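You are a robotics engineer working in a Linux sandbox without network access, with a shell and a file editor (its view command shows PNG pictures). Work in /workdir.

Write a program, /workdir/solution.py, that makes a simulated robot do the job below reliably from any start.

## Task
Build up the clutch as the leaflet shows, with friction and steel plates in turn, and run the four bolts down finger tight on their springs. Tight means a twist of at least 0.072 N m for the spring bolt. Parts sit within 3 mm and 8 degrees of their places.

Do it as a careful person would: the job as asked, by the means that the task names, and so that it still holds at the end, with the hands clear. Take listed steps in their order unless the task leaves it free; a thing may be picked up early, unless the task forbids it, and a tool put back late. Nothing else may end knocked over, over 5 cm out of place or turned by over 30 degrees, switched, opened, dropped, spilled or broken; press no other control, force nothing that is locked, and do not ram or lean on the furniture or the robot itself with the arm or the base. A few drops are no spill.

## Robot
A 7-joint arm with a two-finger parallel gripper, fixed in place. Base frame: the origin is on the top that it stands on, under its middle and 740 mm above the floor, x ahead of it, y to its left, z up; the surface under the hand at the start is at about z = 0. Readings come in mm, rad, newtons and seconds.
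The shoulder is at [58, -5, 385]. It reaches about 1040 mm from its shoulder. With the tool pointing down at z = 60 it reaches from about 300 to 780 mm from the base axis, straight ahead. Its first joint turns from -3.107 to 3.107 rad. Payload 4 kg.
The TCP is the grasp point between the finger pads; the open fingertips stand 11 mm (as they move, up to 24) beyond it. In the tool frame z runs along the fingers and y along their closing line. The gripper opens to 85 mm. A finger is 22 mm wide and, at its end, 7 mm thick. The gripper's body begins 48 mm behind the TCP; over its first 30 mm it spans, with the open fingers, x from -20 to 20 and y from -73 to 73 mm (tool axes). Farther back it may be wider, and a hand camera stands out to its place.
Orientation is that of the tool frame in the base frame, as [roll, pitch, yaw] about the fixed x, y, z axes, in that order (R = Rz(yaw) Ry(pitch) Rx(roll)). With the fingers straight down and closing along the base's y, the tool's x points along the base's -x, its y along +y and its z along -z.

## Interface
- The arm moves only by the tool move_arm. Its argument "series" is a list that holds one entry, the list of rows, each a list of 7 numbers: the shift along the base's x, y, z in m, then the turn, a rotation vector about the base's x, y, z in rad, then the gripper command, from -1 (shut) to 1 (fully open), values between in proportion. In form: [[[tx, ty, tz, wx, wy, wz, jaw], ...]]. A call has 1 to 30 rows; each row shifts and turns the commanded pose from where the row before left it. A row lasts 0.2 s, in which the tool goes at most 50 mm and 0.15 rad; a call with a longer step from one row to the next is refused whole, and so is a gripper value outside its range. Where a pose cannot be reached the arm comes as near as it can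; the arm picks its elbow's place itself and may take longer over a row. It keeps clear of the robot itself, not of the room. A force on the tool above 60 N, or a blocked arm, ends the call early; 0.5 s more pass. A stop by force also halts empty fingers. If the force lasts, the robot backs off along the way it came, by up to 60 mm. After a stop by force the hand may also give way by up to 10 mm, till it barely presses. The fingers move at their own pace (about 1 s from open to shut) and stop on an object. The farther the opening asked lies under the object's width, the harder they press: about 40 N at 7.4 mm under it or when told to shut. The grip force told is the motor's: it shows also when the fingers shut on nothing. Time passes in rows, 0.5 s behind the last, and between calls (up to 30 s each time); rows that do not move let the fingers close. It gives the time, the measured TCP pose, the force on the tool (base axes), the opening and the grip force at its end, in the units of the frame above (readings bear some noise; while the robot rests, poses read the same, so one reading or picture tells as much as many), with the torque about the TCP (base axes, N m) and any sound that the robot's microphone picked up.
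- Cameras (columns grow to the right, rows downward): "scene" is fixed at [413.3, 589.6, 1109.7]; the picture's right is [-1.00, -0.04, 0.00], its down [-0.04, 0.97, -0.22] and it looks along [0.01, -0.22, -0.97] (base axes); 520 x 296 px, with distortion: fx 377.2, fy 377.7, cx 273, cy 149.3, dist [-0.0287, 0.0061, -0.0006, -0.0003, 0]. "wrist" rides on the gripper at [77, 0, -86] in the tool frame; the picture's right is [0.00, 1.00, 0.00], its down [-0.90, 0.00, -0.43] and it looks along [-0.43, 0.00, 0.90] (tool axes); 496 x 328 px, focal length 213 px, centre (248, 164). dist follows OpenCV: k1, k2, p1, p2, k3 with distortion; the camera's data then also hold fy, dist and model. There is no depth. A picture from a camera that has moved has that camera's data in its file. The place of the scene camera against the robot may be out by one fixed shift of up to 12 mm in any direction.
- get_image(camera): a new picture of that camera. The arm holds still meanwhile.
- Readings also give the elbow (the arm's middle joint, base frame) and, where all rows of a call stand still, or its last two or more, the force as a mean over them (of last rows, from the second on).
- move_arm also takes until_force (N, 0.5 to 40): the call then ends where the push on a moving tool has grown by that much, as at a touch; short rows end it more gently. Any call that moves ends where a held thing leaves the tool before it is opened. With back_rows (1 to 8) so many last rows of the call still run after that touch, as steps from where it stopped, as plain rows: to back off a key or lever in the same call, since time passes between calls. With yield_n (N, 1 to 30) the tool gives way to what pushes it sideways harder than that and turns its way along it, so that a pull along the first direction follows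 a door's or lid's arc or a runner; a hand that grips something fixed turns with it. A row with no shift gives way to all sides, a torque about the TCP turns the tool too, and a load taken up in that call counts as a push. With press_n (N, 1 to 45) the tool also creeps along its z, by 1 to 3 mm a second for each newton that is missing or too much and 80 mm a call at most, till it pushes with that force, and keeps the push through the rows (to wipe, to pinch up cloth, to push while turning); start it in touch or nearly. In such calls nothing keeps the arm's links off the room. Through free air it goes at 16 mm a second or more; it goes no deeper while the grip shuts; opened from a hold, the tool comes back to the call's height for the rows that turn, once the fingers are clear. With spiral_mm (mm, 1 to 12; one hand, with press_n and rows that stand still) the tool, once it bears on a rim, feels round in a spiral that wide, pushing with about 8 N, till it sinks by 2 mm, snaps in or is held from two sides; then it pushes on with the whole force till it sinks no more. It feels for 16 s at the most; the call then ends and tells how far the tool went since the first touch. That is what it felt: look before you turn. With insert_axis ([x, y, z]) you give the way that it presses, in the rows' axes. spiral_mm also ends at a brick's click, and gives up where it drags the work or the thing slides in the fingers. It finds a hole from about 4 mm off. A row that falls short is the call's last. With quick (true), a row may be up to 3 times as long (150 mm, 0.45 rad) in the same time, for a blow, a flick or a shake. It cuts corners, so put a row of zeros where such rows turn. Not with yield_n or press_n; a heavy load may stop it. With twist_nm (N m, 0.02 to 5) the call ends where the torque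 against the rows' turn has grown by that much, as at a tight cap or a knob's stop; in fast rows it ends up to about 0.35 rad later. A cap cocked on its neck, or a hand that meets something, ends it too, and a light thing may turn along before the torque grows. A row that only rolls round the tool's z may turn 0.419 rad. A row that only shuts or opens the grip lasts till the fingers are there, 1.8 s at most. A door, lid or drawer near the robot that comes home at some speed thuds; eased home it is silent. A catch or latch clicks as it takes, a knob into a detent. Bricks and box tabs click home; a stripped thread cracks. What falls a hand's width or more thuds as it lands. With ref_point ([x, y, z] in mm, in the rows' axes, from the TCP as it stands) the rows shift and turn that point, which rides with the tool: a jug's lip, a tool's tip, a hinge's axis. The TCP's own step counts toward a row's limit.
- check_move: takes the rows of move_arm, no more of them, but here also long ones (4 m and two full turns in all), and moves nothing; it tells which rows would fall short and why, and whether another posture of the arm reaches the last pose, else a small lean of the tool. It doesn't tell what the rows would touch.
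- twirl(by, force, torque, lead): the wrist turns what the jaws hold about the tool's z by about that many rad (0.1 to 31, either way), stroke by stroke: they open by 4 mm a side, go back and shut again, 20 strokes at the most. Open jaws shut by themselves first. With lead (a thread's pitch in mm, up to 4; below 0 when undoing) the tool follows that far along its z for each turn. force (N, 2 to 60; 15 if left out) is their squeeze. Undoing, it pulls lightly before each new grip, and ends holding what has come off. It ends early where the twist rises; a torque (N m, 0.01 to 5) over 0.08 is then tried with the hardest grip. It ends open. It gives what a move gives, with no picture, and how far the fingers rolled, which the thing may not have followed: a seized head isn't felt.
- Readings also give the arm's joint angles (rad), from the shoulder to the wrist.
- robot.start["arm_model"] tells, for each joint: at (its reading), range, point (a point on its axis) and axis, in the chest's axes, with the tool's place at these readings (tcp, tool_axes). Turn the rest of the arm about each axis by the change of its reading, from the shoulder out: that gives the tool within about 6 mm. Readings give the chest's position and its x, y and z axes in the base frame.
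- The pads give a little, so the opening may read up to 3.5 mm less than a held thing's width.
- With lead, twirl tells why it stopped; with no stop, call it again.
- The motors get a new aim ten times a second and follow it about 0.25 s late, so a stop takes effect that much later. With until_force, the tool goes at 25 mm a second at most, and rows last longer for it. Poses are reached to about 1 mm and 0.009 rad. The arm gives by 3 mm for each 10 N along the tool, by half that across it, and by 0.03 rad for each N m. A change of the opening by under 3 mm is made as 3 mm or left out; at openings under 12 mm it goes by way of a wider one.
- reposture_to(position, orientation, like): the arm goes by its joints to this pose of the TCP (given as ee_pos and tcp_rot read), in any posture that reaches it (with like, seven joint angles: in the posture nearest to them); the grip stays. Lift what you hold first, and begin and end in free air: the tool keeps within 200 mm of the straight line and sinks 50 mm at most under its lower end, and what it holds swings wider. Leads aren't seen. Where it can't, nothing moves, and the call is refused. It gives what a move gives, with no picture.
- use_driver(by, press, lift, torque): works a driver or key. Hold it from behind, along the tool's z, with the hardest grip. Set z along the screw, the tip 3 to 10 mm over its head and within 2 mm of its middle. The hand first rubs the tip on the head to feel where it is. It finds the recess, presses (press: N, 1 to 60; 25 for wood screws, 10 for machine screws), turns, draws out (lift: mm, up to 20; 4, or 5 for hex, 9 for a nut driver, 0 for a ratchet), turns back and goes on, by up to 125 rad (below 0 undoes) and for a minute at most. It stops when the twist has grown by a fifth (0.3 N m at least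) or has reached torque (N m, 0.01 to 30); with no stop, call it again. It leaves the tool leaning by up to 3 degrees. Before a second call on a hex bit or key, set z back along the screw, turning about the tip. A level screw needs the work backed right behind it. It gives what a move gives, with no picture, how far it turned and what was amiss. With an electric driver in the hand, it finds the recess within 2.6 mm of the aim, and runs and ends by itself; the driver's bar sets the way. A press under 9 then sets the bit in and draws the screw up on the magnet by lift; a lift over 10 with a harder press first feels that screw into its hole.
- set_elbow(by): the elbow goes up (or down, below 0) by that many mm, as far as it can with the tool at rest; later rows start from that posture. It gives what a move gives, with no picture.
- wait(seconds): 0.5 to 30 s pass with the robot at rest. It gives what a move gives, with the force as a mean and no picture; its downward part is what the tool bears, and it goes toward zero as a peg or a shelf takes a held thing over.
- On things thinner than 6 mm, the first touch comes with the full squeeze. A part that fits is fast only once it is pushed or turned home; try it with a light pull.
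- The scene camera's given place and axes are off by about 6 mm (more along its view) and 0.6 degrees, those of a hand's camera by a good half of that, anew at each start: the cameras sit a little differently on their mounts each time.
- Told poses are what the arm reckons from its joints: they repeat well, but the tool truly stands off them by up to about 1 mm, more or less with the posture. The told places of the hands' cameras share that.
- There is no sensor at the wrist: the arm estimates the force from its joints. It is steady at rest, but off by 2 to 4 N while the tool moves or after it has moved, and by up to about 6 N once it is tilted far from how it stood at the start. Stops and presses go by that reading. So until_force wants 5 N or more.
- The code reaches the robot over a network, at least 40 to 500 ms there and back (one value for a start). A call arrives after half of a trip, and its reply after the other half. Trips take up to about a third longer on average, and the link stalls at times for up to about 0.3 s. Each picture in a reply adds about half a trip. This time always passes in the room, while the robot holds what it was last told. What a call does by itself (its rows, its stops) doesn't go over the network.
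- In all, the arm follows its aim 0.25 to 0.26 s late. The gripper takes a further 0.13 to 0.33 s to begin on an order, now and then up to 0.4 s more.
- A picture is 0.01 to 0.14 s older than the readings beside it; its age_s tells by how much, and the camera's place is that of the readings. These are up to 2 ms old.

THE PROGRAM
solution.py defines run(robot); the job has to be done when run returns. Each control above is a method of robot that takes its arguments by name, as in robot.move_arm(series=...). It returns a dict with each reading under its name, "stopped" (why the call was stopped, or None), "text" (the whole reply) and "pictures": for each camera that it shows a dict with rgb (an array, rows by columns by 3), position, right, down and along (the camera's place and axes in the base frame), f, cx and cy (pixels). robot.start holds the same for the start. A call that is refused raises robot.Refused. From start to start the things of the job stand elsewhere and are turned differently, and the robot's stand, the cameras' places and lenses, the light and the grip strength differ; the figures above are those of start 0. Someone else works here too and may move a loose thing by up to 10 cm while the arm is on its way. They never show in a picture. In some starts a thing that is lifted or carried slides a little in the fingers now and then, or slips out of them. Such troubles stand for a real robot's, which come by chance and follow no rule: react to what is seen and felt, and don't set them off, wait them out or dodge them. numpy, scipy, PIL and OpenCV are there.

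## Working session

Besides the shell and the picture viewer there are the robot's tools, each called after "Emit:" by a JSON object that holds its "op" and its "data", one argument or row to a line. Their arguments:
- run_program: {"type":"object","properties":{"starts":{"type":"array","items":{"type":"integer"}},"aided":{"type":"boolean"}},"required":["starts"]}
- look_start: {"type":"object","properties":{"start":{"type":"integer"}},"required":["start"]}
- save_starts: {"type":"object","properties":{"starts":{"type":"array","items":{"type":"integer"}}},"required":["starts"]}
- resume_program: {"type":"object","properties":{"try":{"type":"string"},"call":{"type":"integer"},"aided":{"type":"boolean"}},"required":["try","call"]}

Start 0 reads:
time: 0.0
ee_pos: [528.2, 87.9, 300.9]
tcp_rot: [3.141, 0.002, 3.142]
contact_force: [0.0, 0.0, 0.0]
moment: [0.0, 0.0, 0.0]
grip_width: 85.1
grasp_force: 0.1
joint angles: [-0.29, 0.616, -0.777, 1.546, 0.457, 1.168, 2.564]
elbow: [287.1, -74.9, 731.0]
chest position: [0.2, -0.2, 384.7]
chest axes: [[1.0, 0.0, 0.0], [0.0, 1.0, 0.0], [0.0, 0.0, 1.0]]
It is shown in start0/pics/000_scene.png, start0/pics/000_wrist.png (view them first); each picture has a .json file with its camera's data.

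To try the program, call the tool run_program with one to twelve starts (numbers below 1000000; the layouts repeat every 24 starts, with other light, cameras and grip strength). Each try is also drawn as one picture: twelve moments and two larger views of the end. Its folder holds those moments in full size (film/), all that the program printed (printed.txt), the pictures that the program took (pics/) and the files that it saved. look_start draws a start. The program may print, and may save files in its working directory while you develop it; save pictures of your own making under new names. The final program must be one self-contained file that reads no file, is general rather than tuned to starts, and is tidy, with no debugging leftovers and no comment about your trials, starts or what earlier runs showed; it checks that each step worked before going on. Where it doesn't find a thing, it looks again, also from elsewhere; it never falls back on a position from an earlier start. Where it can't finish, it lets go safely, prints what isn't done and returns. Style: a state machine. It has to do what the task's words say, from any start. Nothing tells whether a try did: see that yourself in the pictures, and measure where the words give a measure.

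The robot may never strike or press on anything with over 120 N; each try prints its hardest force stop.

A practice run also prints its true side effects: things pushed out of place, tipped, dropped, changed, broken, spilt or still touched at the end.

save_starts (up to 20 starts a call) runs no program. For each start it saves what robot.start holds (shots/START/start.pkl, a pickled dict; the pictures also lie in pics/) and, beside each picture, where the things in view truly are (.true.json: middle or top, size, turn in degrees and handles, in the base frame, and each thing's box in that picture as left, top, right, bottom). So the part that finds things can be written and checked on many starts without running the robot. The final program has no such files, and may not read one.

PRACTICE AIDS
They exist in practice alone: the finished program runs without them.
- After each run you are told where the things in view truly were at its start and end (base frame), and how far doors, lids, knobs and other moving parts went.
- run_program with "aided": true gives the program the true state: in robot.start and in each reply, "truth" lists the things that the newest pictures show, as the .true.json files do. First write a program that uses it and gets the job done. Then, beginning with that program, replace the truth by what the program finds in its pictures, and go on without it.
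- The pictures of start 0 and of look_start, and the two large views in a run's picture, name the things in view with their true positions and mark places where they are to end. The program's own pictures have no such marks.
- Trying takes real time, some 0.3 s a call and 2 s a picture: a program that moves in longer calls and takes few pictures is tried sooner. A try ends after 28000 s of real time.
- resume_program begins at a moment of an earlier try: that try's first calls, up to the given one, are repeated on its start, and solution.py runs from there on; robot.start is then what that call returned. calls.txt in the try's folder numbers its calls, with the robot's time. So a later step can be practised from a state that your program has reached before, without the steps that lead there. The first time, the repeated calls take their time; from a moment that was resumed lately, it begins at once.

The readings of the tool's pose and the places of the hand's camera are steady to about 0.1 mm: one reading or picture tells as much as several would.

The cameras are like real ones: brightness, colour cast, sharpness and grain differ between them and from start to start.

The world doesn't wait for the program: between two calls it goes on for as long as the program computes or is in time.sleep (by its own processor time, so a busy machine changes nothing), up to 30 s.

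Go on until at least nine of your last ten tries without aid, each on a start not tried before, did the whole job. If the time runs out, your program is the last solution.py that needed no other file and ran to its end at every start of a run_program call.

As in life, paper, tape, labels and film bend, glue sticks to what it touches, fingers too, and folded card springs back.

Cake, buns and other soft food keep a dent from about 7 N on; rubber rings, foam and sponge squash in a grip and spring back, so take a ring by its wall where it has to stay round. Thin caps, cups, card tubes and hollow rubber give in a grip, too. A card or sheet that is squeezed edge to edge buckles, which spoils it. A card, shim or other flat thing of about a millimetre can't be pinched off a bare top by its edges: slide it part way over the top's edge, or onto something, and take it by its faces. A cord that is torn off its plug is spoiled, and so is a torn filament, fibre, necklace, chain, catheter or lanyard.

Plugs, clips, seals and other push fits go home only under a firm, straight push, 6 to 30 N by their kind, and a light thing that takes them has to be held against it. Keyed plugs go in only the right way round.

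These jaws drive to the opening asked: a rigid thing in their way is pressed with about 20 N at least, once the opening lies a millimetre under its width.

```bash
cd /workdir; ls -laR . | head -50; cat start0/pics/*.json; nproc; free -g; python3 -V; pip list 2>/dev/null
```

```text
.:
total 16
drwxr-xr-x  4 agent agent 4096 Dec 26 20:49 .
drwxr-xr-x 22 root  root  4096 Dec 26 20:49 ..
drwxr-xr-x  2 agent agent 4096 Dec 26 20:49 pics
drwxr-xr-x  3 agent agent 4096 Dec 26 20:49 start0

./pics:
total 8
drwxr-xr-x 2 agent agent 4096 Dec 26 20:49 .
drwxr-xr-x 4 agent agent 4096 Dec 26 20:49 ..

./start0:
total 12
drwxr-xr-x 3 agent agent 4096 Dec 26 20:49 .
drwxr-xr-x 4 agent agent 4096 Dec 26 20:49 ..
drwxr-xr-x 2 agent agent 4096 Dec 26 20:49 pics

./start0/pics:
total 512
drwxr-xr-x 2 agent agent   4096 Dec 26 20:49 .
drwxr-xr-x 3 agent agent   4096 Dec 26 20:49 ..
-rw-r--r-- 1 agent agent    277 Jan  1  1970 000_scene.json
-rw-r--r-- 1 agent agent 246407 Jan  1  1970 000_scene.png
-rw-r--r-- 1 agent agent    193 Jan  1  1970 000_wrist.json
-rw-r--r-- 1 agent agent 254825 Jan  1  1970 000_wrist.png
{"position": [413.3, 589.6, 1109.7], "right": [-0.9992, -0.0388, 0.0], "down": [-0.0378, 0.9738, -0.2241], "along": [0.0087, -0.2239, -0.9746], "f": 377.2, "cx": 273.0, "cy": 149.3, "fy": 377.7, "dist": [-0.0287, 0.0061, -0.0006, -0.0003, 0], "model": "radial", "age_s": 0.082}{"position": [450.9, 88.1, 387.3], "right": [0.0014, 1.0, -0.0008], "down": [0.9018, -0.0009, 0.4322], "along": [0.4322, -0.0013, -0.9018], "f": 213.1, "cx": 248.0, "cy": 164.0, "age_s": 0.099}2
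               total        used        free      shared  buff/cache   available
Mem:               3           0           3           0           0           3
Swap:              0           0           0
Python 3.13.15
```

View /workdir/start0/pics/000_scene.png

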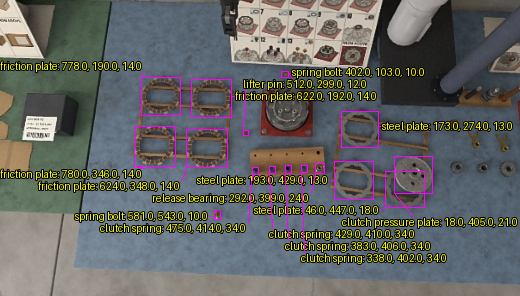

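View /workdir/start0/pics/000_wrist.png

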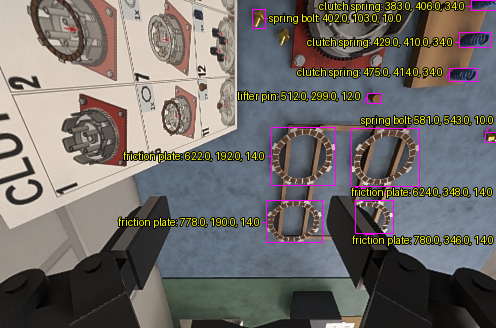

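Emit:
{"op": "save_starts", "data": {
  "starts": [0,1,2,3,4,5,6,7,8,9,10,11]
}}

```text
shots/0: start.pkl, pics/000_scene.true.json, pics/000_wrist.true.json
shots/1: start.pkl, pics/000_scene.true.json, pics/000_wrist.true.json
shots/2: start.pkl, pics/000_scene.true.json, pics/000_wrist.true.json
shots/3: start.pkl, pics/000_scene.true.json, pics/000_wrist.true.json
shots/4: start.pkl, pics/000_scene.true.json, pics/000_wrist.true.json
shots/5: start.pkl, pics/000_scene.true.json, pics/000_wrist.true.json
shots/6: start.pkl, pics/000_scene.true.json, pics/000_wrist.true.json
shots/7: start.pkl, pics/000_scene.true.json, pics/000_wrist.true.json
shots/8: start.pkl, pics/000_scene.true.json, pics/000_wrist.true.json
shots/9: start.pkl, pics/000_scene.true.json, pics/000_wrist.true.json
shots/10: start.pkl, pics/000_scene.true.json, pics/000_wrist.true.json
shots/11: start.pkl, pics/000_scene.true.json, pics/000_wrist.true.json
```

Emit:
{"op": "look_start", "data": {
  "start": 1
}}

```text
time: 0.0
ee_pos: [386.5, 373.8, 365.5]
tcp_rot: [-3.141, 0.0, 3.141]
contact_force: [0.0, 0.0, 0.0]
moment: [0.0, 0.0, 0.0]
grip_width: 85.3
grasp_force: 0.1
joint angles: [0.932, 0.475, 0.133, 1.367, -0.063, 1.302, 2.344]
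elbow: [180.1, 152.0, 759.1]
chest position: [0.1, 0.1, 384.9]
chest axes: [[1.0, 0.0004, 0.0], [-0.0004, 1.0, 0.0], [0.0, 0.0, 1.0]]
pictures: runs/002_start1/pics/000_scene.png, runs/002_start1/pics/000_wrist.png
```

```bash
cd /workdir; ls -R shots/0 runs; cat shots/0/pics/000_scene.true.json; echo; cat shots/0/pics/000_wrist.true.json; python3 -c "
import pickle
d=pickle.load(open('shots/0/start.pkl','rb'))
for k,v in d.items():
    if k=='pictures':
        for c,p in v.items(): print(c,{a:(b if a!='rgb' else b.shape) for a,b in p.items()})
    else: print(k,v)
"; python3 -c "import cv2,scipy,numpy,PIL;print(cv2.__version__,scipy.__version__,numpy.__version__,PIL.__version__)"; python3 -c "import matplotlib" ; python3 -c "import sklearn"; python3 -c "import torch"; which gcc g++
```

```text
runs:
002_start1

runs/002_start1:
pics

runs/002_start1/pics:
000_scene.json
000_scene.png
000_wrist.json
000_wrist.png

shots/0:
pics
start.pkl

shots/0/pics:
000_scene.json
000_scene.png
000_scene.true.json
000_wrist.json
000_wrist.png
000_wrist.true.json
{"time_s": 0.0, "things": [{"name": "friction plate", "centre": [780.0, 346.0, 14.0], "size": [124.0, 124.0, 3.0], "yaw": -158.0, "tilt": 0, "foot_top_z": [12.0, 15.0], "box": [134, 126, 175, 166]}, {"name": "steel plate", "centre": [193.0, 429.0, 13.0], "size": [111.0, 111.0, 2.0], "yaw": -176.0, "tilt": 0, "foot_top_z": [12.0, 14.0], "box": [334, 161, 373, 199]}, {"name": "friction plate", "centre": [624.0, 348.0, 14.0], "size": [124.0, 124.0, 3.0], "yaw": -158.0, "tilt": 0, "foot_top_z": [12.0, 15.0], "box": [186, 129, 227, 167]}, {"name": "steel plate", "centre": [46.0, 447.0, 18.0], "size": [111.0, 111.0, 2.0], "yaw": -155.0, "tilt": 9, "foot_top_z": [5.0, 31.0], "box": [385, 171, 424, 207]}, {"name": "friction plate",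 "centre": [778.0, 190.0, 14.0], "size": [124.0, 124.0, 3.0], "yaw": -158.0, "tilt": 0, "foot_top_z": [12.0, 15.0], "box": [141, 77, 180, 115]}, {"name": "steel plate", "centre": [173.0, 274.0, 13.0], "size": [111.0, 111.0, 2.0], "yaw": -132.0, "tilt": 0, "foot_top_z": [12.0, 14.0], "box": [341, 111, 378, 147]}, {"name": "friction plate", "centre": [622.0, 192.0, 14.0], "size": [124.0, 124.0, 3.0], "yaw": -158.0, "tilt": 0, "foot_top_z": [12.0, 15.0], "box": [191, 79, 231, 117]}, {"name": "clutch pressure plate", "centre": [18.0, 405.0, 21.0], "size": [110.0, 110.0, 18.0], "yaw": 125.0, "tilt": 9, "foot_top_z": [-1.0, 42.0], "box": [394, 156, 432, 193]}, {"name": "release bearing", "centre": [292.0, 399.0, 24.0], "size": [26.0, 26.0, 8.0], "yaw": -175.0, "tilt": 0, "foot_top_z": [20.0, 28.0], "box": [315, 163, 324, 173]}, {"name": "lifter pin", "centre": [512.0, 299.0, 12.0], "size": [15.0, 15.0, 23.0], "yaw": -117.0, "tilt": 0, "foot_top_z": [0.0, 23.0], "box": [243, 130, 248, 135]}, {"name": "clutch spring", "centre": [475.0, 414.0, 34.0], "size": [17.0, 17.0, 27.0], "yaw": -175.0, "tilt": 0, "foot_top_z": [20.0, 47.0], "box": [252, 167, 258, 174]}, {"name": "clutch spring", "centre": [429.0, 410.0, 34.0], "size": [17.0, 17.0, 27.0], "yaw": -175.0, "tilt": 0, "foot_top_z": [20.0, 47.0], "box": [269, 166, 275, 173]}, {"name": "clutch spring", "centre": [383.0, 406.0, 34.0], "size": [17.0, 17.0, 27.0], "yaw": -175.0, "tilt": 0, "foot_top_z": [20.0, 47.0], "box": [285, 165, 291, 173]}, {"name": "clutch spring", "centre": [338.0, 402.0, 34.0], "size": [17.0, 17.0, 27.0], "yaw": -175.0, "tilt": 0, "foot_top_z": [20.0, 47.0], "box": [301, 165, 307, 172]}, {"name": "spring bolt", "centre": [581.0, 543.0, 10.0], "size": [19.0, 19.0, 23.0], "yaw": -14.0, "tilt": 112, "foot_top_z":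 [-6.0, 26.0], "box": [214, 210, 220, 219]}, {"name": "spring bolt", "centre": [402.0, 103.0, 10.0], "size": [19.0, 19.0, 23.0], "yaw": -148.0, "tilt": 112, "foot_top_z": [-6.0, 26.0], "box": [281, 71, 288, 77]}]}
{"time_s": 0.0, "things": [{"name": "friction plate", "centre": [780.0, 346.0, 14.0], "size": [124.0, 124.0, 3.0], "yaw": -158.0, "tilt": 0, "foot_top_z": [12.0, 15.0], "box": [355, 200, 393, 233]}, {"name": "steel plate", "centre": [193.0, 429.0, 13.0], "size": [111.0, 111.0, 2.0], "yaw": -176.0, "tilt": 0, "foot_top_z": [12.0, 14.0]}, {"name": "friction plate", "centre": [624.0, 348.0, 14.0], "size": [124.0, 124.0, 3.0], "yaw": -158.0, "tilt": 0, "foot_top_z": [12.0, 15.0], "box": [351, 128, 419, 186]}, {"name": "steel plate", "centre": [46.0, 447.0, 18.0], "size": [111.0, 111.0, 2.0], "yaw": -155.0, "tilt": 9, "foot_top_z": [5.0, 31.0]}, {"name": "friction plate", "centre": [778.0, 190.0, 14.0], "size": [124.0, 124.0, 3.0], "yaw": -158.0, "tilt": 0, "foot_top_z": [12.0, 15.0], "box": [266, 200, 322, 242]}, {"name": "steel plate", "centre": [173.0, 274.0, 13.0], "size": [111.0, 111.0, 2.0], "yaw": -132.0, "tilt": 0, "foot_top_z": [12.0, 14.0]}, {"name": "friction plate", "centre": [622.0, 192.0, 14.0], "size": [124.0, 124.0, 3.0], "yaw": -158.0, "tilt": 0, "foot_top_z": [12.0, 15.0], "box": [271, 127, 335, 185]}, {"name": "clutch pressure plate", "centre": [18.0, 405.0, 21.0], "size": [110.0, 110.0, 18.0], "yaw": 125.0, "tilt": 9, "foot_top_z": [-1.0, 42.0]}, {"name": "release bearing", "centre": [292.0, 399.0, 24.0], "size": [26.0, 26.0, 8.0], "yaw": -175.0, "tilt": 0, "foot_top_z": [20.0, 28.0]}, {"name": "lifter pin", "centre": [512.0, 299.0, 12.0], "size": [15.0, 15.0, 23.0], "yaw": -117.0, "tilt": 0, "foot_top_z": [0.0, 23.0], "box": [367, 93, 381, 103]},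 {"name": "clutch spring", "centre": [475.0, 414.0, 34.0], "size": [17.0, 17.0, 27.0], "yaw": -175.0, "tilt": 0, "foot_top_z": [20.0, 47.0], "box": [449, 68, 477, 81]}, {"name": "clutch spring", "centre": [429.0, 410.0, 34.0], "size": [17.0, 17.0, 27.0], "yaw": -175.0, "tilt": 0, "foot_top_z": [20.0, 47.0], "box": [459, 32, 490, 47]}, {"name": "clutch spring", "centre": [383.0, 406.0, 34.0], "size": [17.0, 17.0, 27.0], "yaw": -175.0, "tilt": 0, "foot_top_z": [20.0, 47.0], "box": [471, 0, 496, 10]}, {"name": "clutch spring", "centre": [338.0, 402.0, 34.0], "size": [17.0, 17.0, 27.0], "yaw": -175.0, "tilt": 0, "foot_top_z": [20.0, 47.0]}, {"name": "spring bolt", "centre": [581.0, 543.0, 10.0], "size": [19.0, 19.0, 23.0], "yaw": -14.0, "tilt": 112, "foot_top_z": [-6.0, 26.0], "box": [485, 132, 496, 142]}, {"name": "spring bolt", "centre": [402.0, 103.0, 10.0], "size": [19.0, 19.0, 23.0], "yaw": -148.0, "tilt": 112, "foot_top_z": [-6.0, 26.0], "box": [252, 9, 265, 28]}]}stopped None
text time: 0.0
ee_pos: [528.2, 87.9, 300.9]
tcp_rot: [3.141, 0.002, 3.142]
contact_force: [0.0, 0.0, 0.0]
moment: [0.0, 0.0, 0.0]
grip_width: 85.1
grasp_force: 0.1
joint angles: [-0.29, 0.616, -0.777, 1.546, 0.457, 1.168, 2.564]
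elbow: [287.1, -74.9, 731.0]
chest position: [0.2, -0.2, 384.7]
chest axes: [[1.0, 0.0, 0.0], [0.0, 1.0, 0.0], [0.0, 0.0, 1.0]]
time 0.0
ee_pos [528.2, 87.9, 300.9]
tcp_rot [3.141, 0.002, 3.142]
contact_force [0.0, 0.0, 0.0]
moment [0.0, 0.0, 0.0]
grip_width 85.1
grasp_force 0.1
joint angles [-0.29, 0.616, -0.777, 1.546, 0.457, 1.168, 2.564]
elbow [287.1, -74.9, 731.0]
chest position [0.2, -0.2, 384.7]
chest axes [[1.0, 0.0, 0.0], [0.0, 1.0, 0.0], [0.0, 0.0, 1.0]]
scene {'position': array([ 413.3,  589.6, 1109.7]), 'right': array([-0.9992, -0.0388,  0.    ]), 'down': array([-0.0378,  0.9738, -0.2241]), 'along': array([ 0.0087, -0.2239, -0.9746]), 'f': 377.2, 'cx': 273.0, 'cy': 149.3, 'fy': 377.7, 'dist': array([-0.0287,  0.0061, -0.0006, -0.0003,  0.    ]), 'model': 'radial', 'age_s': 0.082, 'rgb': (296, 520, 3)}
wrist {'position': array([450.9,  88.1, 387.3]), 'right': array([ 1.4e-03,  1.0e+00, -8.0e-04]), 'down': array([ 9.018e-01, -9.000e-04,  4.322e-01]), 'along': array([ 0.4322, -0.0013, -0.9018]), 'f': 213.1, 'cx': 248.0, 'cy': 164.0, 'age_s': 0.099, 'rgb': (328, 496, 3)}
arm_model {'at': [-0.29025, 0.61593, -0.7772, 1.54584, 0.45675, 1.16693, 2.56459], 'range': [[-3.05433, 3.05433], [-2.19911, 2.19911], [-3.05433, 3.05433], [0.03491, 2.53073], [-3.05433, 3.05433], [-2.04204, 2.04204], [-3.05433, 3.05433]], 'point': [[60.0, 0.0, -128.3], [58.5, -5.2, 0.0], [173.1, -46.0, 171.7], [287.4, -75.4, 346.0], [446.0, 34.5, 267.1], [527.7, 87.7, 225.6], [527.9, 87.9, 58.2]], 'axis': [[0.0, 0.0, 1.0], [0.2861, 0.9582, 0.0], [-0.5536, 0.1653, -0.8162], [-0.3445, 0.8468, 0.4052], [-0.7718, -0.5012, 0.3913], [-0.5449, 0.8385, -0.0008], [-0.0019, -0.0003, 1.0]], 'slides': [False, False, False, False, False, False, False], 'tcp': [528.2, 87.9, -83.9], 'tool_axes': [[-1.0, 0.0007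, -0.0019], [0.0007, 1.0, 0.0003], [0.0019, 0.0003, -1.0]]}
4.12.0 1.16.1 2.3.5 12.3.0Traceback (most recent call last):
  File "<string>", line 1, in <module>
    import matplotlib
ModuleNotFoundError: No module named 'matplotlib'
Traceback (most recent call last):
  File "<string>", line 1, in <module>
    import sklearn
ModuleNotFoundError: No module named 'sklearn'
Traceback (most recent call last):
  File "<string>", line 1, in <module>
    import torch
ModuleNotFoundError: No module named 'torch'
which: no gcc in (/usr/local/sbin:/usr/local/bin:/usr/sbin:/usr/bin:/sbin:/bin)
which: no g++ in (/usr/local/sbin:/usr/local/bin:/usr/sbin:/usr/bin:/sbin:/bin)
```

View /workdir/runs/002_start1/pics/000_scene.png

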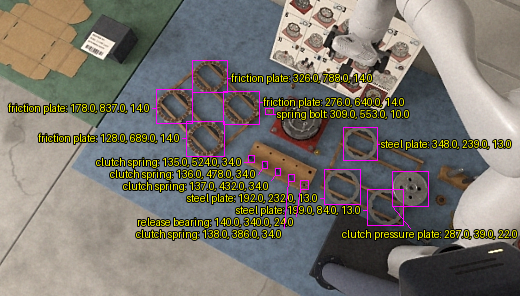

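View /workdir/runs/002_start1/pics/000_wrist.png

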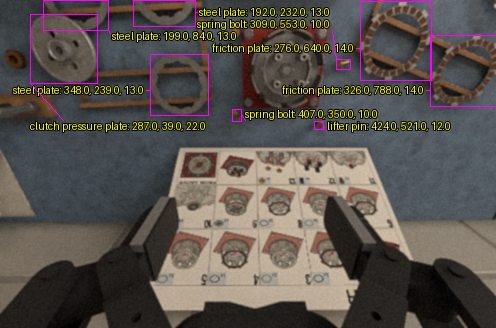

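```bash
cd /workdir; mkdir -p v; cat > util.py <<'E'
import cv2, numpy as np, pickle, json
def mont(ims, cols, sc=1, interp=cv2.INTER_CUBIC):
    ims=[cv2.resize(i,None,fx=sc,fy=sc,interpolation=interp) if sc!=1 else i for i in ims]
    h=max(i.shape[0] for i in ims); w=max(i.shape[1] for i in ims)
    rows=(len(ims)+cols-1)//cols
    o=np.zeros((rows*h,cols*w,3),np.uint8)
    for k,i in enumerate(ims):
        if i.ndim==2: i=cv2.cvtColor(i,cv2.COLOR_GRAY2BGR)
        o[k//cols*h:k//cols*h+i.shape[0],k%cols*w:k%cols*w+i.shape[1]]=i
    return o
E
python3 -c "
from util import *
ims=[cv2.imread(f'shots/{s}/pics/000_scene.png') for s in range(12)]
cv2.imwrite('v/a.png',mont(ims,3))
cv2.imwrite('v/b.png',cv2.resize(ims[0],None,fx=3,fy=3,interpolation=cv2.INTER_CUBIC))
ims=[cv2.imread(f'shots/{s}/pics/000_wrist.png') for s in range(12)]
cv2.imwrite('v/c.png',mont(ims,3))
"
```

```text
(no output)
```

View /workdir/v/a.png

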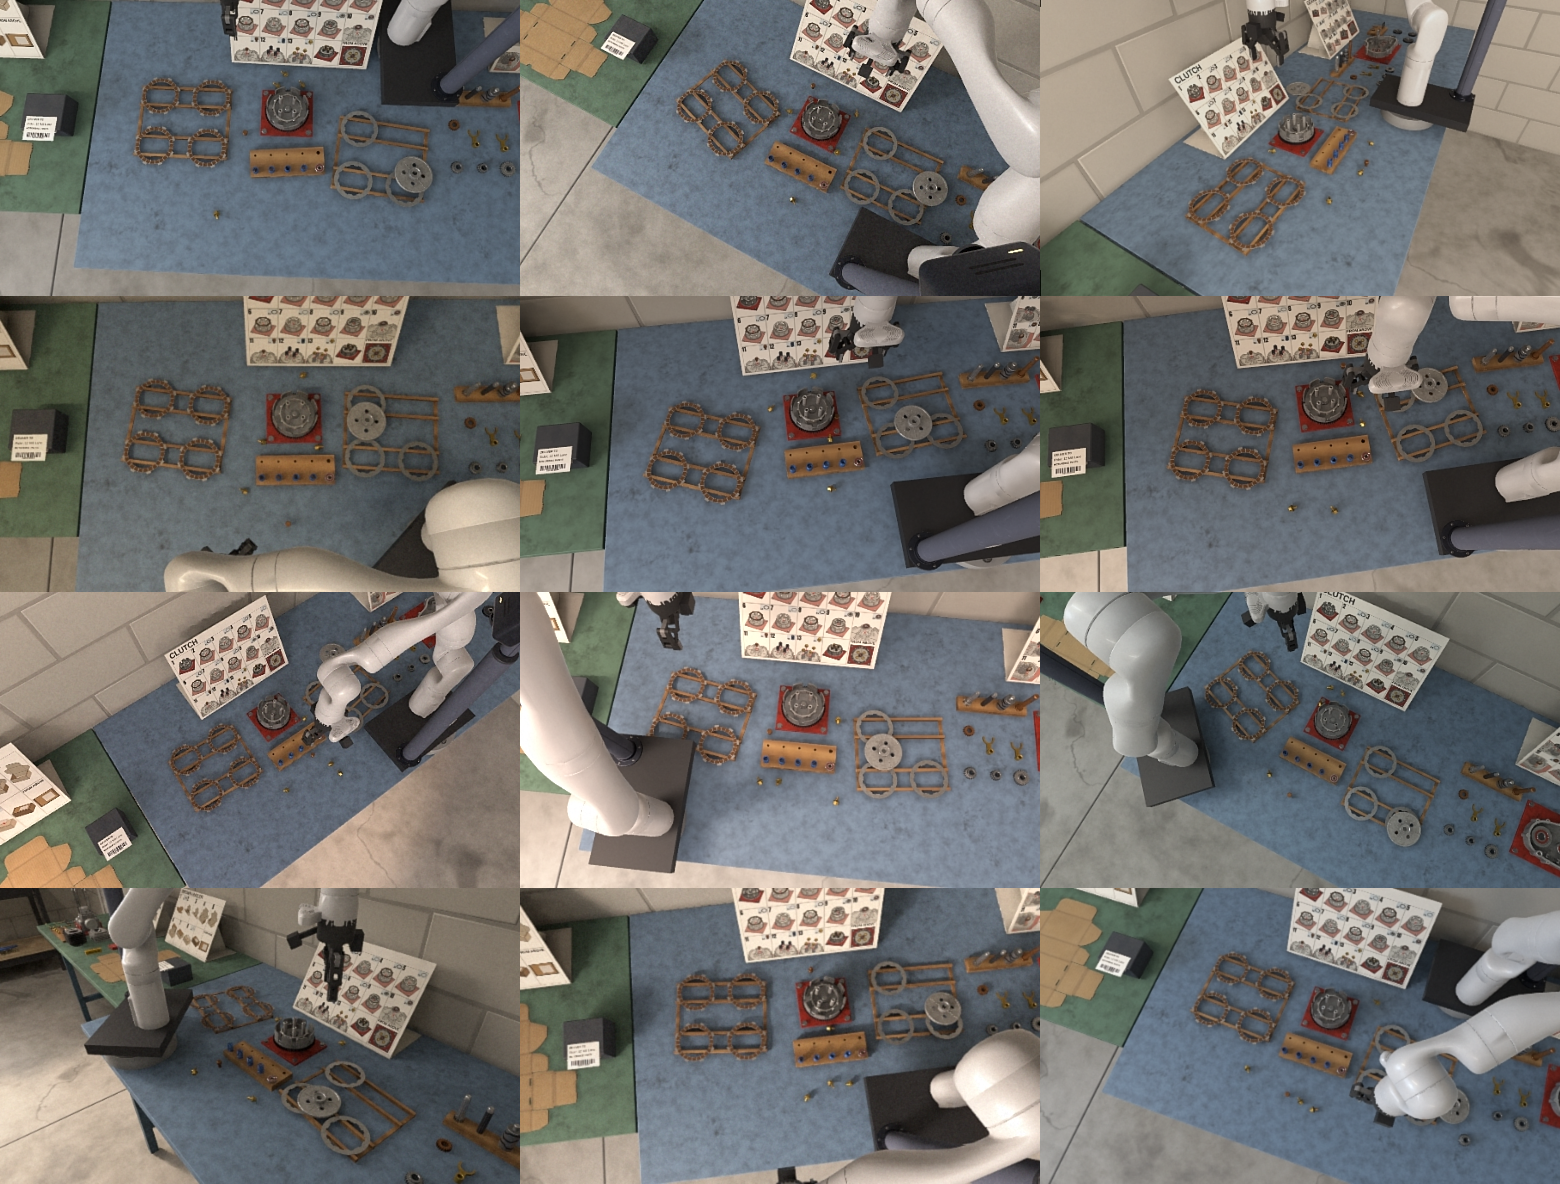

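View /workdir/v/b.png

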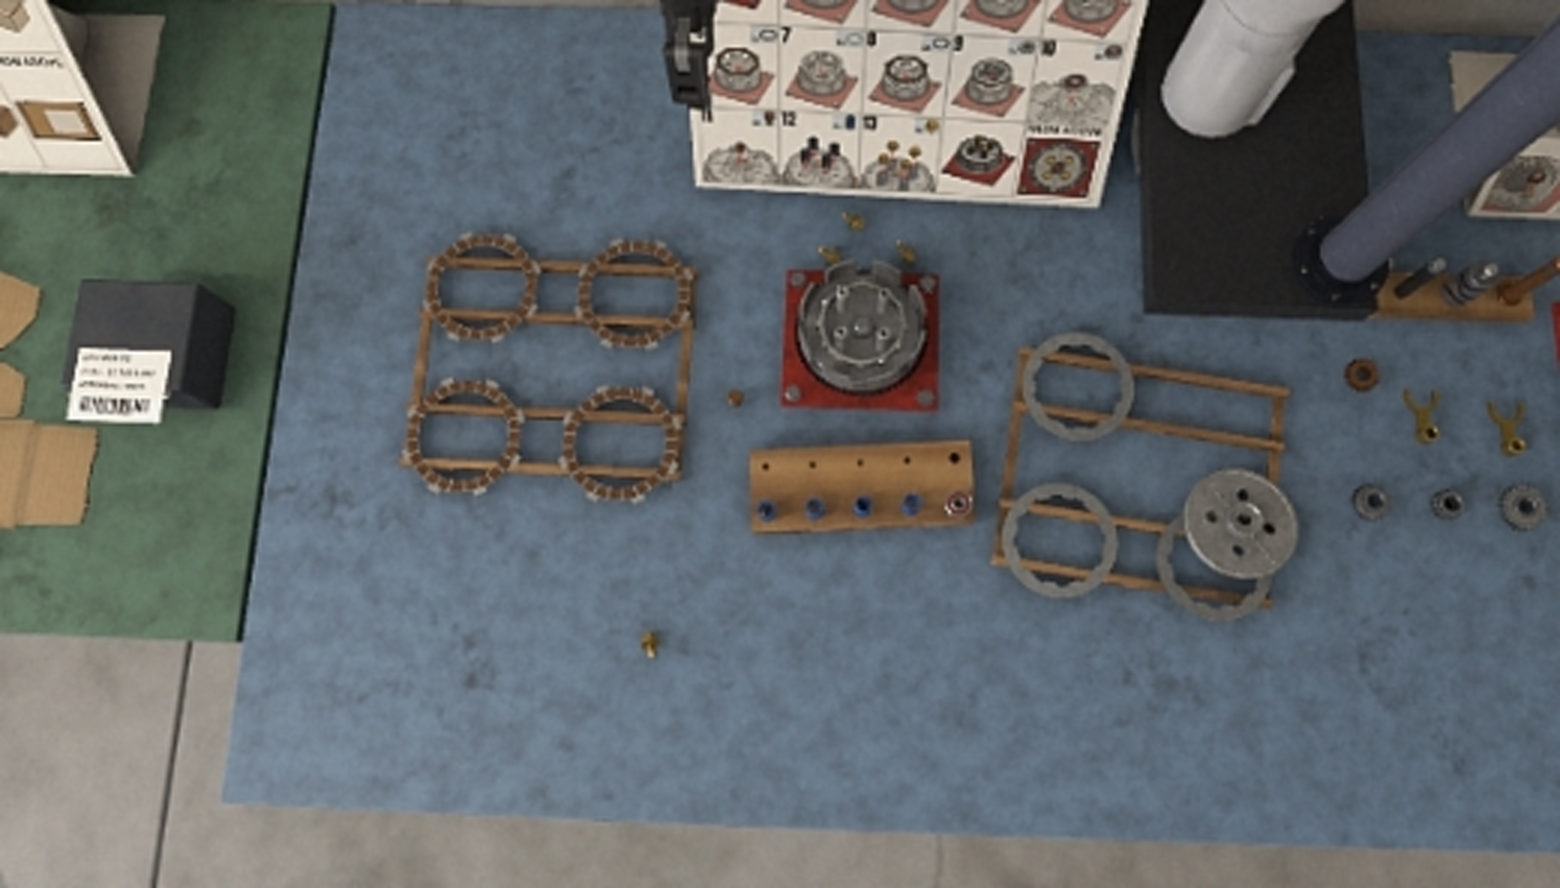

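View /workdir/v/c.png

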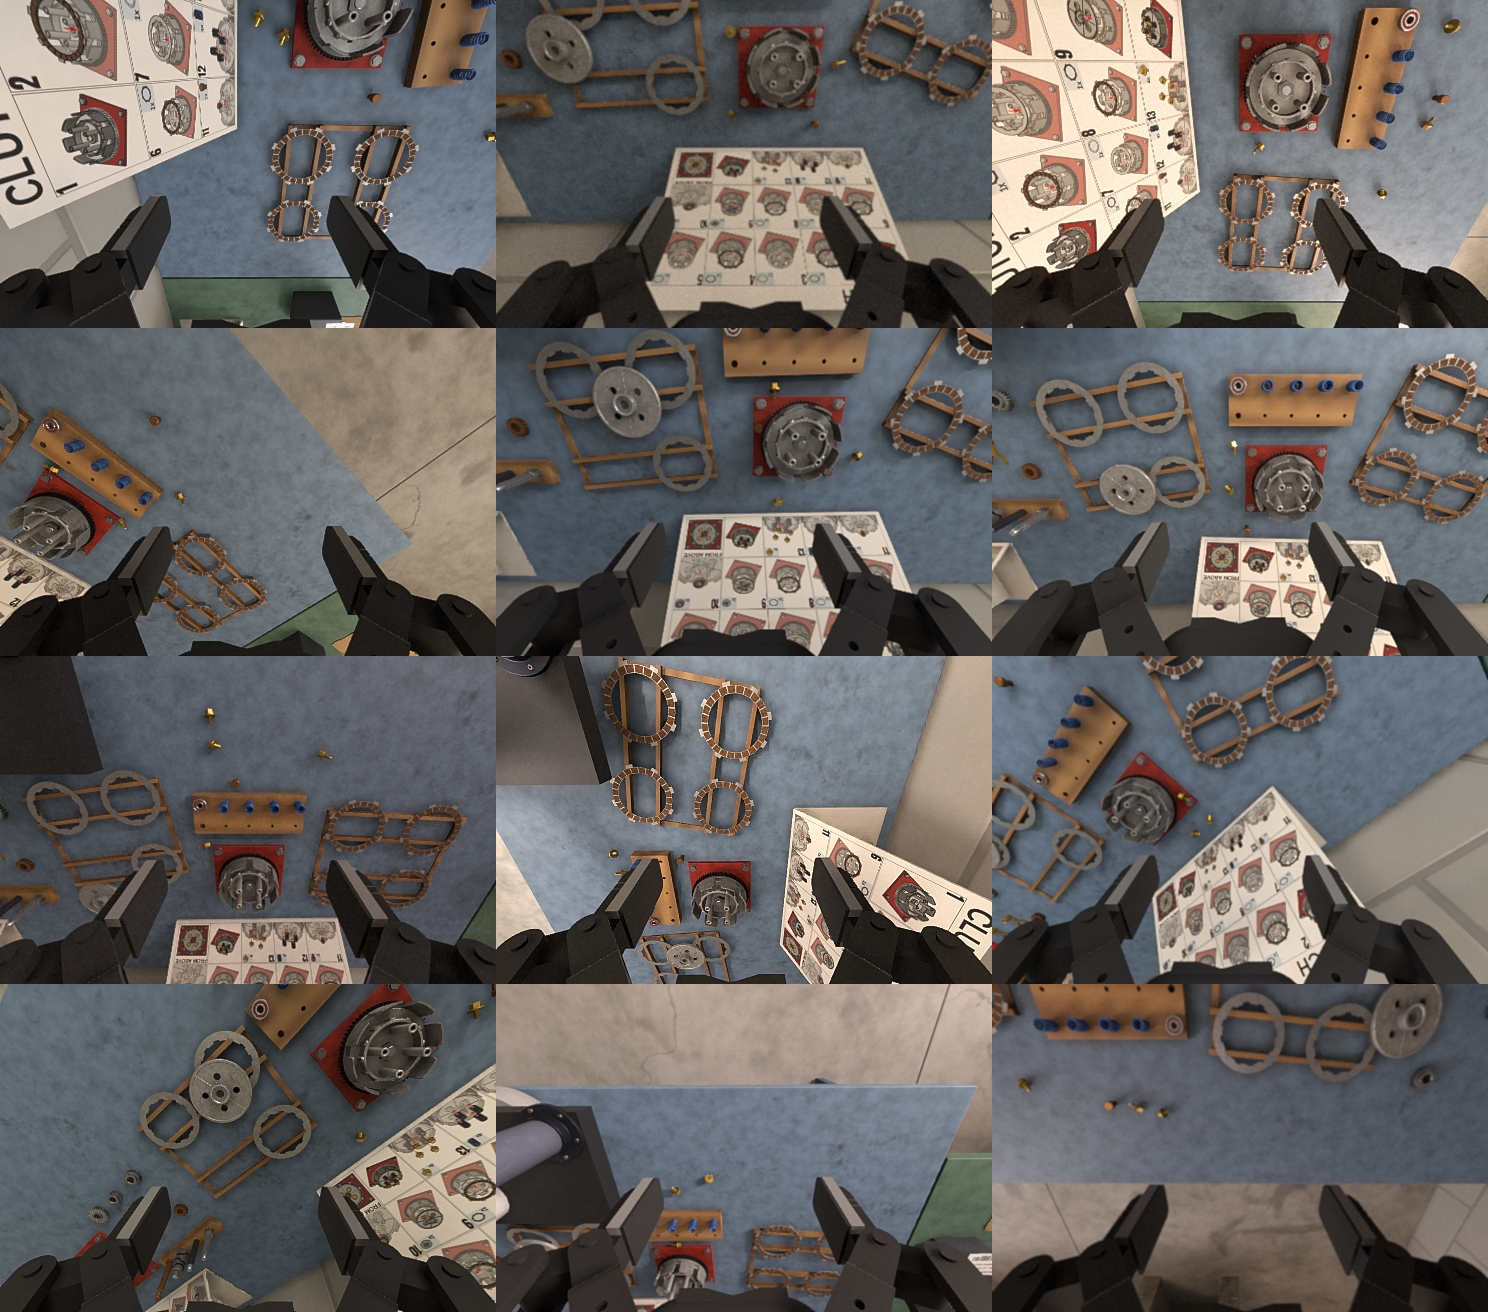

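Emit:
{"op": "save_starts", "data": {
  "starts": [12,13,14,15,16,17,18,19,20,21,22,23]
}}

```text
shots/12: start.pkl, pics/000_scene.true.json, pics/000_wrist.true.json
shots/13: start.pkl, pics/000_scene.true.json, pics/000_wrist.true.json
shots/14: start.pkl, pics/000_scene.true.json, pics/000_wrist.true.json
shots/15: start.pkl, pics/000_scene.true.json, pics/000_wrist.true.json
shots/16: start.pkl, pics/000_scene.true.json, pics/000_wrist.true.json
shots/17: start.pkl, pics/000_scene.true.json, pics/000_wrist.true.json
shots/18: start.pkl, pics/000_scene.true.json, pics/000_wrist.true.json
shots/19: start.pkl, pics/000_scene.true.json, pics/000_wrist.true.json
shots/20: start.pkl, pics/000_scene.true.json, pics/000_wrist.true.json
shots/21: start.pkl, pics/000_scene.true.json, pics/000_wrist.true.json
shots/22: start.pkl, pics/000_scene.true.json, pics/000_wrist.true.json
shots/23: start.pkl, pics/000_scene.true.json, pics/000_wrist.true.json
```

```bash
cd /workdir; python3 -c "
from util import *
for s in range(24):
    d=pickle.load(open(f'shots/{s}/start.pkl','rb'))
    T={}
    for c in ['scene','wrist']:
        for t in json.load(open(f'shots/{s}/pics/000_{c}.true.json'))['things']:
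            T[(t['name'],tuple(t['centre']))]=t
    print('==',s,d['ee_pos'],d['tcp_rot'],'cam',d['pictures']['scene']['position'],d['chest position'],'wf',d['pictures']['wrist']['f'])
    for nm in ['friction plate','steel plate','clutch pressure plate','release bearing','lifter pin','spring bolt']:
        print('  ',nm[:8],' '.join('(%d,%d,%d y%d t%d)'%(*t['centre'],t['yaw'],t['tilt']) for k,t in T.items() if k[0]==nm))
    o=set(k[0] for k in T)-set(['friction plate','steel plate','clutch pressure plate','release bearing','lifter pin','spring bolt','clutch spring'])
    if o: print(o)
ims=[cv2.imread(f'shots/{s}/pics/000_scene.png') for s in range(12,24)]
cv2.imwrite('v/a.png',mont(ims,3))
"
```

```text
== 0 [528.2, 87.9, 300.9] [3.141, 0.002, 3.142] cam [ 413.3  589.6 1109.7] [0.2, -0.2, 384.7] wf 213.1
   friction (780,346,14 y-158 t0) (624,348,14 y-158 t0) (778,190,14 y-158 t0) (622,192,14 y-158 t0)
   steel pl (193,429,13 y-176 t0) (46,447,18 y-155 t9) (173,274,13 y-132 t0)
   clutch p (18,405,21 y125 t9)
   release  (292,399,24 y-175 t0)
   lifter p (512,299,12 y-117 t0)
   spring b (581,543,10 y-14 t112) (402,103,10 y-148 t112)
== 1 [386.5, 373.8, 365.5] [-3.141, 0.0, 3.141] cam [ -54.4  352.7 1128.4] [0.1, 0.1, 384.9] wf 213.1
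   friction (178,837,14 y-86 t0) (128,689,14 y-86 t0) (326,788,14 y-86 t0) (276,640,14 y-86 t0)
   steel pl (192,232,13 y-77 t0) (199,84,13 y-55 t0) (348,239,13 y-33 t0)
   clutch p (287,39,22 y68 t1)
   release  (140,340,24 y-89 t0)
   lifter p (424,521,12 y126 t0)
   spring b (407,350,10 y151 t112) (309,553,10 y-161 t113)
== 2 [378.6, -390.2, 306.9] [-3.142, 0.002, -3.14] cam [1073.2  119.   723.5] [-0.0, 0.1, 384.5] wf 213.1
   friction (739,-232,14 y-161 t0) (583,-222,14 y-161 t0) (728,-388,14 y-161 t0) (572,-377,14 y-161 t0)
   steel pl (112,-230,13 y-165 t0) (-36,-239,13 y-143 t0) (122,-385,13 y-121 t0)
   clutch p (44,-480,9 y-3 t0)
   release  (248,-147,24 y-180 t0)
   lifter p (359,-48,12 y50 t0)
   spring b (450,-356,10 y133 t107) (254,-71,10 y86 t107)
== 3 [375.7, 393.1, 300.5] [-3.141, 0.002, -3.141] cam [ 371.4  273.9 1117.3] [0.2, -0.0, 384.7] wf 213.1
   friction (766,377,14 y-120 t0) (641,283,14 y-120 t0) (860,253,14 y-120 t0) (735,159,14 y-120 t0)
   steel pl (317,-40,13 y-129 t0) (204,-136,13 y-107 t0) (418,-159,13 y-85 t0)
   clutch p (383,-120,23 y-95 t0)
   release  (350,71,24 y-135 t0)
   lifter p (344,239,12 y134 t0)
   spring b (607,-94,10 y-39 t112) (554,127,10 y157 t112)
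== 4 [365.4, 294.6, 314.4] [3.14, 0.002, -3.14] cam [-114.5  499.  1079. ] [-0.0, 0.1, 384.6] wf 213.1
   friction (241,811,14 y-87 t0) (189,664,14 y-87 t0) (388,759,14 y-87 t0) (336,612,14 y-87 t0)
   steel pl (263,162,13 y-73 t0) (278,15,13 y-51 t0) (418,178,13 y-29 t0)
   clutch p (311,100,23 y87 t0)
   release  (206,279,24 y-89 t0)
   lifter p (348,321,20 y-169 t1)
   spring b (497,370,10 y8 t112) (404,505,10 y123 t107)
== 5 [285.1, 349.4, 314.4] [-3.139, 0.0, -3.141] cam [ -27.9  524.8 1103.5] [0.1, -0.1, 384.8] wf 213.1
   friction (257,839,14 y-84 t0) (213,689,14 y-84 t0) (407,794,14 y-84 t0) (362,645,14 y-84 t0)
   steel pl (218,199,13 y-69 t0) (243,53,13 y-47 t0) (372,225,13 y-25 t0)
   clutch p (387,124,22 y135 t1)
   release  (197,348,24 y-90 t0)
   lifter p (484,367,12 y49 t0)
   spring b (86,568,10 y45 t112) (66,458,10 y157 t112)
== 6 [124.2, 436.7, 319.3] [3.14, -0.004, 3.138] cam [-156.4  811.8 1422.6] [-0.1, -0.1, 384.9] wf 213.1
   friction (258,813,14 y-71 t0) (250,657,14 y-71 t0) (414,804,14 y-71 t0) (405,649,14 y-71 t0)
   steel pl (190,215,13 y-71 t0) (211,68,13 y-49 t0) (344,237,13 y-27 t0)
   clutch p (455,78,9 y-22 t0)
   release  (197,348,24 y-90 t0)
   lifter p (157,415,12 y117 t0)
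   spring b (109,573,10 y-171 t112) (92,382,10 y-159 t112)
== 7 [112.5, 421.9, 321.5] [-3.141, 0.0, -3.14] cam [ 415.9  -33.6 1096.5] [-0.0, -0.0, 384.8] wf 213.1
   friction (16,259,14 y12 t0) (170,232,14 y12 t0) (43,413,14 y12 t0) (197,385,14 y12 t0)
   steel pl (644,174,13 y17 t0) (791,189,13 y39 t0) (628,329,13 y61 t0)
   clutch p (656,257,23 y121 t0)
   release  (502,197,24 y0 t0)
   lifter p (318,286,12 y161 t0)
   spring b (303,139,10 y-114 t112) (519,341,10 y147 t112)
== 8 [468.5, 158.8, 337.5] [3.14, 0.001, 3.138] cam [ 390.  -308.8 1100.1] [-0.1, 0.0, 384.7] wf 213.1
   friction (206,200,14 y-43 t0) (270,58,14 y-43 t0) (348,265,14 y-43 t0) (412,123,14 y-43 t0)
   steel pl (554,-321,13 y-34 t0) (660,-425,13 y-12 t0) (664,-209,13 y10 t0)
   clutch p (660,-441,23 y52 t0)
   release  (494,-216,24 y-45 t0)
   lifter p (336,-222,12 y-52 t0)
   spring b (535,53,18 y-111 t107) (623,67,10 y-30 t112)
== 9 [551.7, -169.7, 312.3] [-3.141, 0.0, -3.142] cam [ 466.5 -835.6  635.2] [-0.2, 0.0, 384.8] wf 213.1
   friction (131,292,14 y-35 t0) (214,160,14 y-35 t0) (263,375,14 y-35 t0) (346,243,14 y-35 t0)
   steel pl (506,-204,13 y-39 t0) (602,-316,13 y-17 t0) (625,-103,13 y5 t0)
   clutch p (547,-216,23 y145 t0)
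   release  (424,-150,24 y-43 t0)
   lifter p (266,-79,12 y-97 t0)
   spring b (374,-211,10 y5 t107) (201,-112,10 y-147 t112)
== 10 [-98.6, 449.2, 309.8] [-3.141, 0.0, -3.141] cam [  64.1  427.1 1130.2] [0.2, -0.0, 384.8] wf 213.1
   friction (291,693,14 y-73 t0) (276,537,14 y-73 t0) (446,678,14 y-73 t0) (431,522,14 y-73 t0)
   steel pl (265,82,13 y-81 t0) (260,-66,19 y-60 t12) (421,77,13 y-37 t0)
   clutch p (306,-73,20 y-50 t12)
   release  (197,198,24 y-90 t0)
   lifter p (479,314,12 y166 t180)
   spring b (112,249,10 y-34 t112) (116,300,10 y25 t107)
== 11 [505.9, -197.9, 305.2] [3.142, 0.0, 3.141] cam [ 634.1 -314.  1107.5] [-0.4, 0.0, 385.0] wf 213.1
   friction (345,-760,14 y110 t0) (353,-604,14 y110 t0) (189,-753,14 y110 t0) (197,-597,14 y110 t0)
   steel pl (416,-187,13 y96 t0) (429,-40,13 y118 t0) (260,-173,13 y140 t0)
   clutch p (393,53,17 y-86 t8)
   release  (403,-298,24 y90 t0)
   lifter p (524,-430,12 y-171 t0)
   spring b (529,-389,10 y-5 t112) (146,-260,10 y140 t112)
== 12 [413.2, -211.0, 273.9] [3.141, 0.0, 3.142] cam [ 565.9 1203.8  961.5] [-0.1, -0.0, 384.9] wf 213.1
   friction (613,430,14 y-127 t0) (479,351,14 y-127 t0) (693,296,14 y-127 t0) (559,216,14 y-127 t0)
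   steel pl (261,-57,13 y-122 t0) (161,-166,13 y-100 t0) (376,-163,13 y-78 t0)
   clutch p (353,-326,9 y-28 t0)
   release  (293,56,24 y-134 t0)
   lifter p (242,207,12 y-36 t0)
   spring b (389,-30,12 y-102 t180) (531,123,10 y161 t113)
== 13 [143.5, 405.7, 303.5] [3.141, 0.0, -3.142] cam [-305.3  591.3 1403.1] [0.1, 0.1, 384.9] wf 213.1
   friction (135,820,14 y-61 t0) (153,665,14 y-61 t0) (290,838,14 y-61 t0) (308,683,14 y-61 t0)
   steel pl (220,210,13 y-74 t0) (232,62,13 y-52 t0) (375,222,13 y-30 t0)
   clutch p (345,253,23 y81 t0)
   release  (147,348,24 y-90 t0)
   lifter p (73,516,12 y-88 t0)
   spring b (346,553,10 y153 t112) (90,457,10 y109 t112)
== 14 [473.5, -238.1, 338.9] [3.142, 0.0, -3.142] cam [ 399.2 -502.7 1445.8] [-0.0, 0.1, 384.7] wf 213.1
   friction (202,226,14 y-39 t0) (276,89,14 y-39 t0) (340,300,14 y-39 t0) (413,162,14 y-39 t0)
   steel pl (640,-281,13 y-35 t0) (742,-388,13 y-13 t0) (753,-173,13 y9 t0)
   clutch p (782,-276,19 y-45 t10)
   release  (507,-215,24 y-43 t0)
   lifter p (342,-142,12 y95 t0)
   spring b (322,-107,10 y-66 t112) (604,-148,10 y16 t107)
== 15 [124.0, 442.5, 298.1] [3.141, 0.0, -3.14] cam [-217.1 1143.3 1077.8] [0.0, -0.0, 384.8] wf 213.1
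   friction (229,659,14 y-59 t0) (252,505,14 y-59 t0) (383,683,14 y-59 t0) (406,528,14 y-59 t0)
   steel pl (273,87,13 y-76 t0) (281,-61,13 y-54 t0) (428,96,13 y-32 t0)
   clutch p (345,11,19 y-95 t11)
   release  (197,198,24 y-90 t0)
   lifter p (501,274,12 y76 t0)
   spring b (96,284,10 y173 t112) (62,456,10 y57 t112)
== 16 [426.8, -336.5, 381.4] [-3.14, 0.0, -3.141] cam [ 363.8   63.5 1466.9] [-0.1, 0.0, 384.7] wf 213.1
   friction (785,-245,14 y-167 t0) (631,-219,14 y-167 t0) (759,-398,14 y-167 t0) (605,-373,14 y-167 t0)
   steel pl (193,-206,13 y-170 t0) (192,-362,13 y-126 t0)
   clutch p (88,-443,15 y33 t7)
   release  (298,-197,24 y-180 t0)
   lifter p (504,-354,12 y-108 t0)
   spring b (423,-271,7 y-12 t61) (478,-337,12 y35 t180) (418,-93,10 y127 t112)
== 17 [340.3, 253.2, 328.1] [3.142, 0.001, -3.141] cam [  84.4  504.5 1100.9] [0.1, -0.0, 384.8] wf 213.1
   friction (238,700,14 y-74 t0) (220,545,14 y-74 t0) (393,682,14 y-74 t0) (375,527,14 y-74 t0)
   steel pl (223,110,13 y-68 t0) (252,-35,18 y-46 t9) (376,140,13 y-24 t0)
   clutch p (304,-47,20 y113 t9)
   release  (208,239,24 y-85 t0)
   lifter p 
   spring b (486,258,10 y136 t107) (307,248,10 y61 t112) (443,250,12 y-65 t180)
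== 18 [464.2, 283.0, 353.6] [3.14, 0.0, 3.14] cam [823.8 791.6 975.8] [0.2, -0.1, 384.9] wf 213.1
   friction (774,451,14 y-102 t0) (685,323,14 y-102 t0) (902,362,14 y-102 t0) (813,234,14 y-102 t0)
   steel pl (367,-12,13 y-119 t0) (271,-124,13 y-97 t0) (486,-113,13 y-75 t0)
   clutch p (418,-307,16 y-6 t7)
   release  (421,142,24 y-135 t0)
   lifter p (739,82,12 y-37 t0)
   spring b (519,379,10 y-158 t112) (398,278,10 y164 t112)
== 19 [502.5, 143.0, 340.6] [3.14, 0.0, 3.14] cam [ 529.2  502.6 1049.9] [-0.1, -0.0, 384.7] wf 213.1
   friction (801,372,14 y-121 t0) (676,278,14 y-121 t0) (895,247,14 y-121 t0) (770,153,14 y-121 t0)
   steel pl (325,13,13 y-124 t0) (221,-92,13 y-102 t0) (436,-97,13 y-80 t0)
   clutch p (329,-6,23 y-17 t0)
   release  (385,107,24 y-135 t0)
   lifter p (501,99,12 y98 t0)
   spring b (471,325,10 y-64 t107) (604,-83,10 y-47 t112)
== 20 [480.2, 255.1, 352.9] [3.142, 0.0, -3.141] cam [ 317.2  582.5 1105.3] [0.0, 0.1, 384.7] wf 213.1
   friction (671,362,14 y-156 t0) (515,357,14 y-156 t0) (676,206,14 y-156 t0) (520,201,14 y-156 t0)
   steel pl (93,425,13 y-180 t0) (-52,453,13 y-158 t0) (64,272,13 y-136 t0)
   clutch p (-51,275,21 y106 t0)
   release  (198,403,24 y-180 t0)
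   lifter p (286,119,12 y30 t0)
   spring b (341,454,10 y-69 t112) (196,291,10 y-96 t112)
== 21 [408.1, 359.1, 326.5] [3.141, 0.0, 3.14] cam [ 391.9  310.1 1114.5] [-0.0, -0.0, 384.8] wf 213.1
   friction (709,353,14 y-114 t0) (596,246,14 y-114 t0) (816,239,14 y-114 t0) (703,132,14 y-114 t0)
   steel pl (308,-82,13 y-115 t0) (221,-202,13 y-93 t0) (434,-173,13 y-71 t0)
   clutch p (459,-59,19 y-98 t2)
   release  (350,71,24 y-135 t0)
   lifter p (362,185,12 y-115 t0)
   spring b (391,233,10 y88 t112) (521,119,10 y-2 t112)
== 22 [474.1, 266.2, 377.8] [-3.142, 0.0, 3.14] cam [ 278.9 -383.7 1137. ] [-0.0, 0.1, 384.8] wf 213.1
   friction (148,285,14 y-42 t0) (215,144,14 y-42 t0) (290,352,14 y-42 t0) (356,210,14 y-42 t0)
   steel pl (538,-211,13 y-27 t0) (655,-301,13 y-5 t0) (633,-87,13 y17 t0)
   clutch p (813,-147,17 y-177 t8)
   release  (424,-145,24 y-45 t0)
   lifter p (607,54,12 y86 t0)
   spring b (382,12,10 y-124 t112) (559,145,10 y24 t112)
== 23 [300.6, 421.5, 304.4] [-3.14, 0.0, 3.141] cam [-154.3  998.9  744.3] [-0.2, 0.0, 384.7] wf 213.1
   friction (197,717,14 y-69 t0) (193,561,14 y-69 t0) (353,713,14 y-69 t0) (349,557,14 y-69 t0)
   steel pl (262,135,13 y-83 t0) (250,-12,13 y-61 t0) (418,123,13 y-39 t0)
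   clutch p (411,171,23 y-40 t0)
   release  (198,235,24 y-94 t0)
   lifter p (476,276,12 y-67 t0)
   spring b (455,440,10 y-122 t112) (309,396,18 y-146 t112)
```

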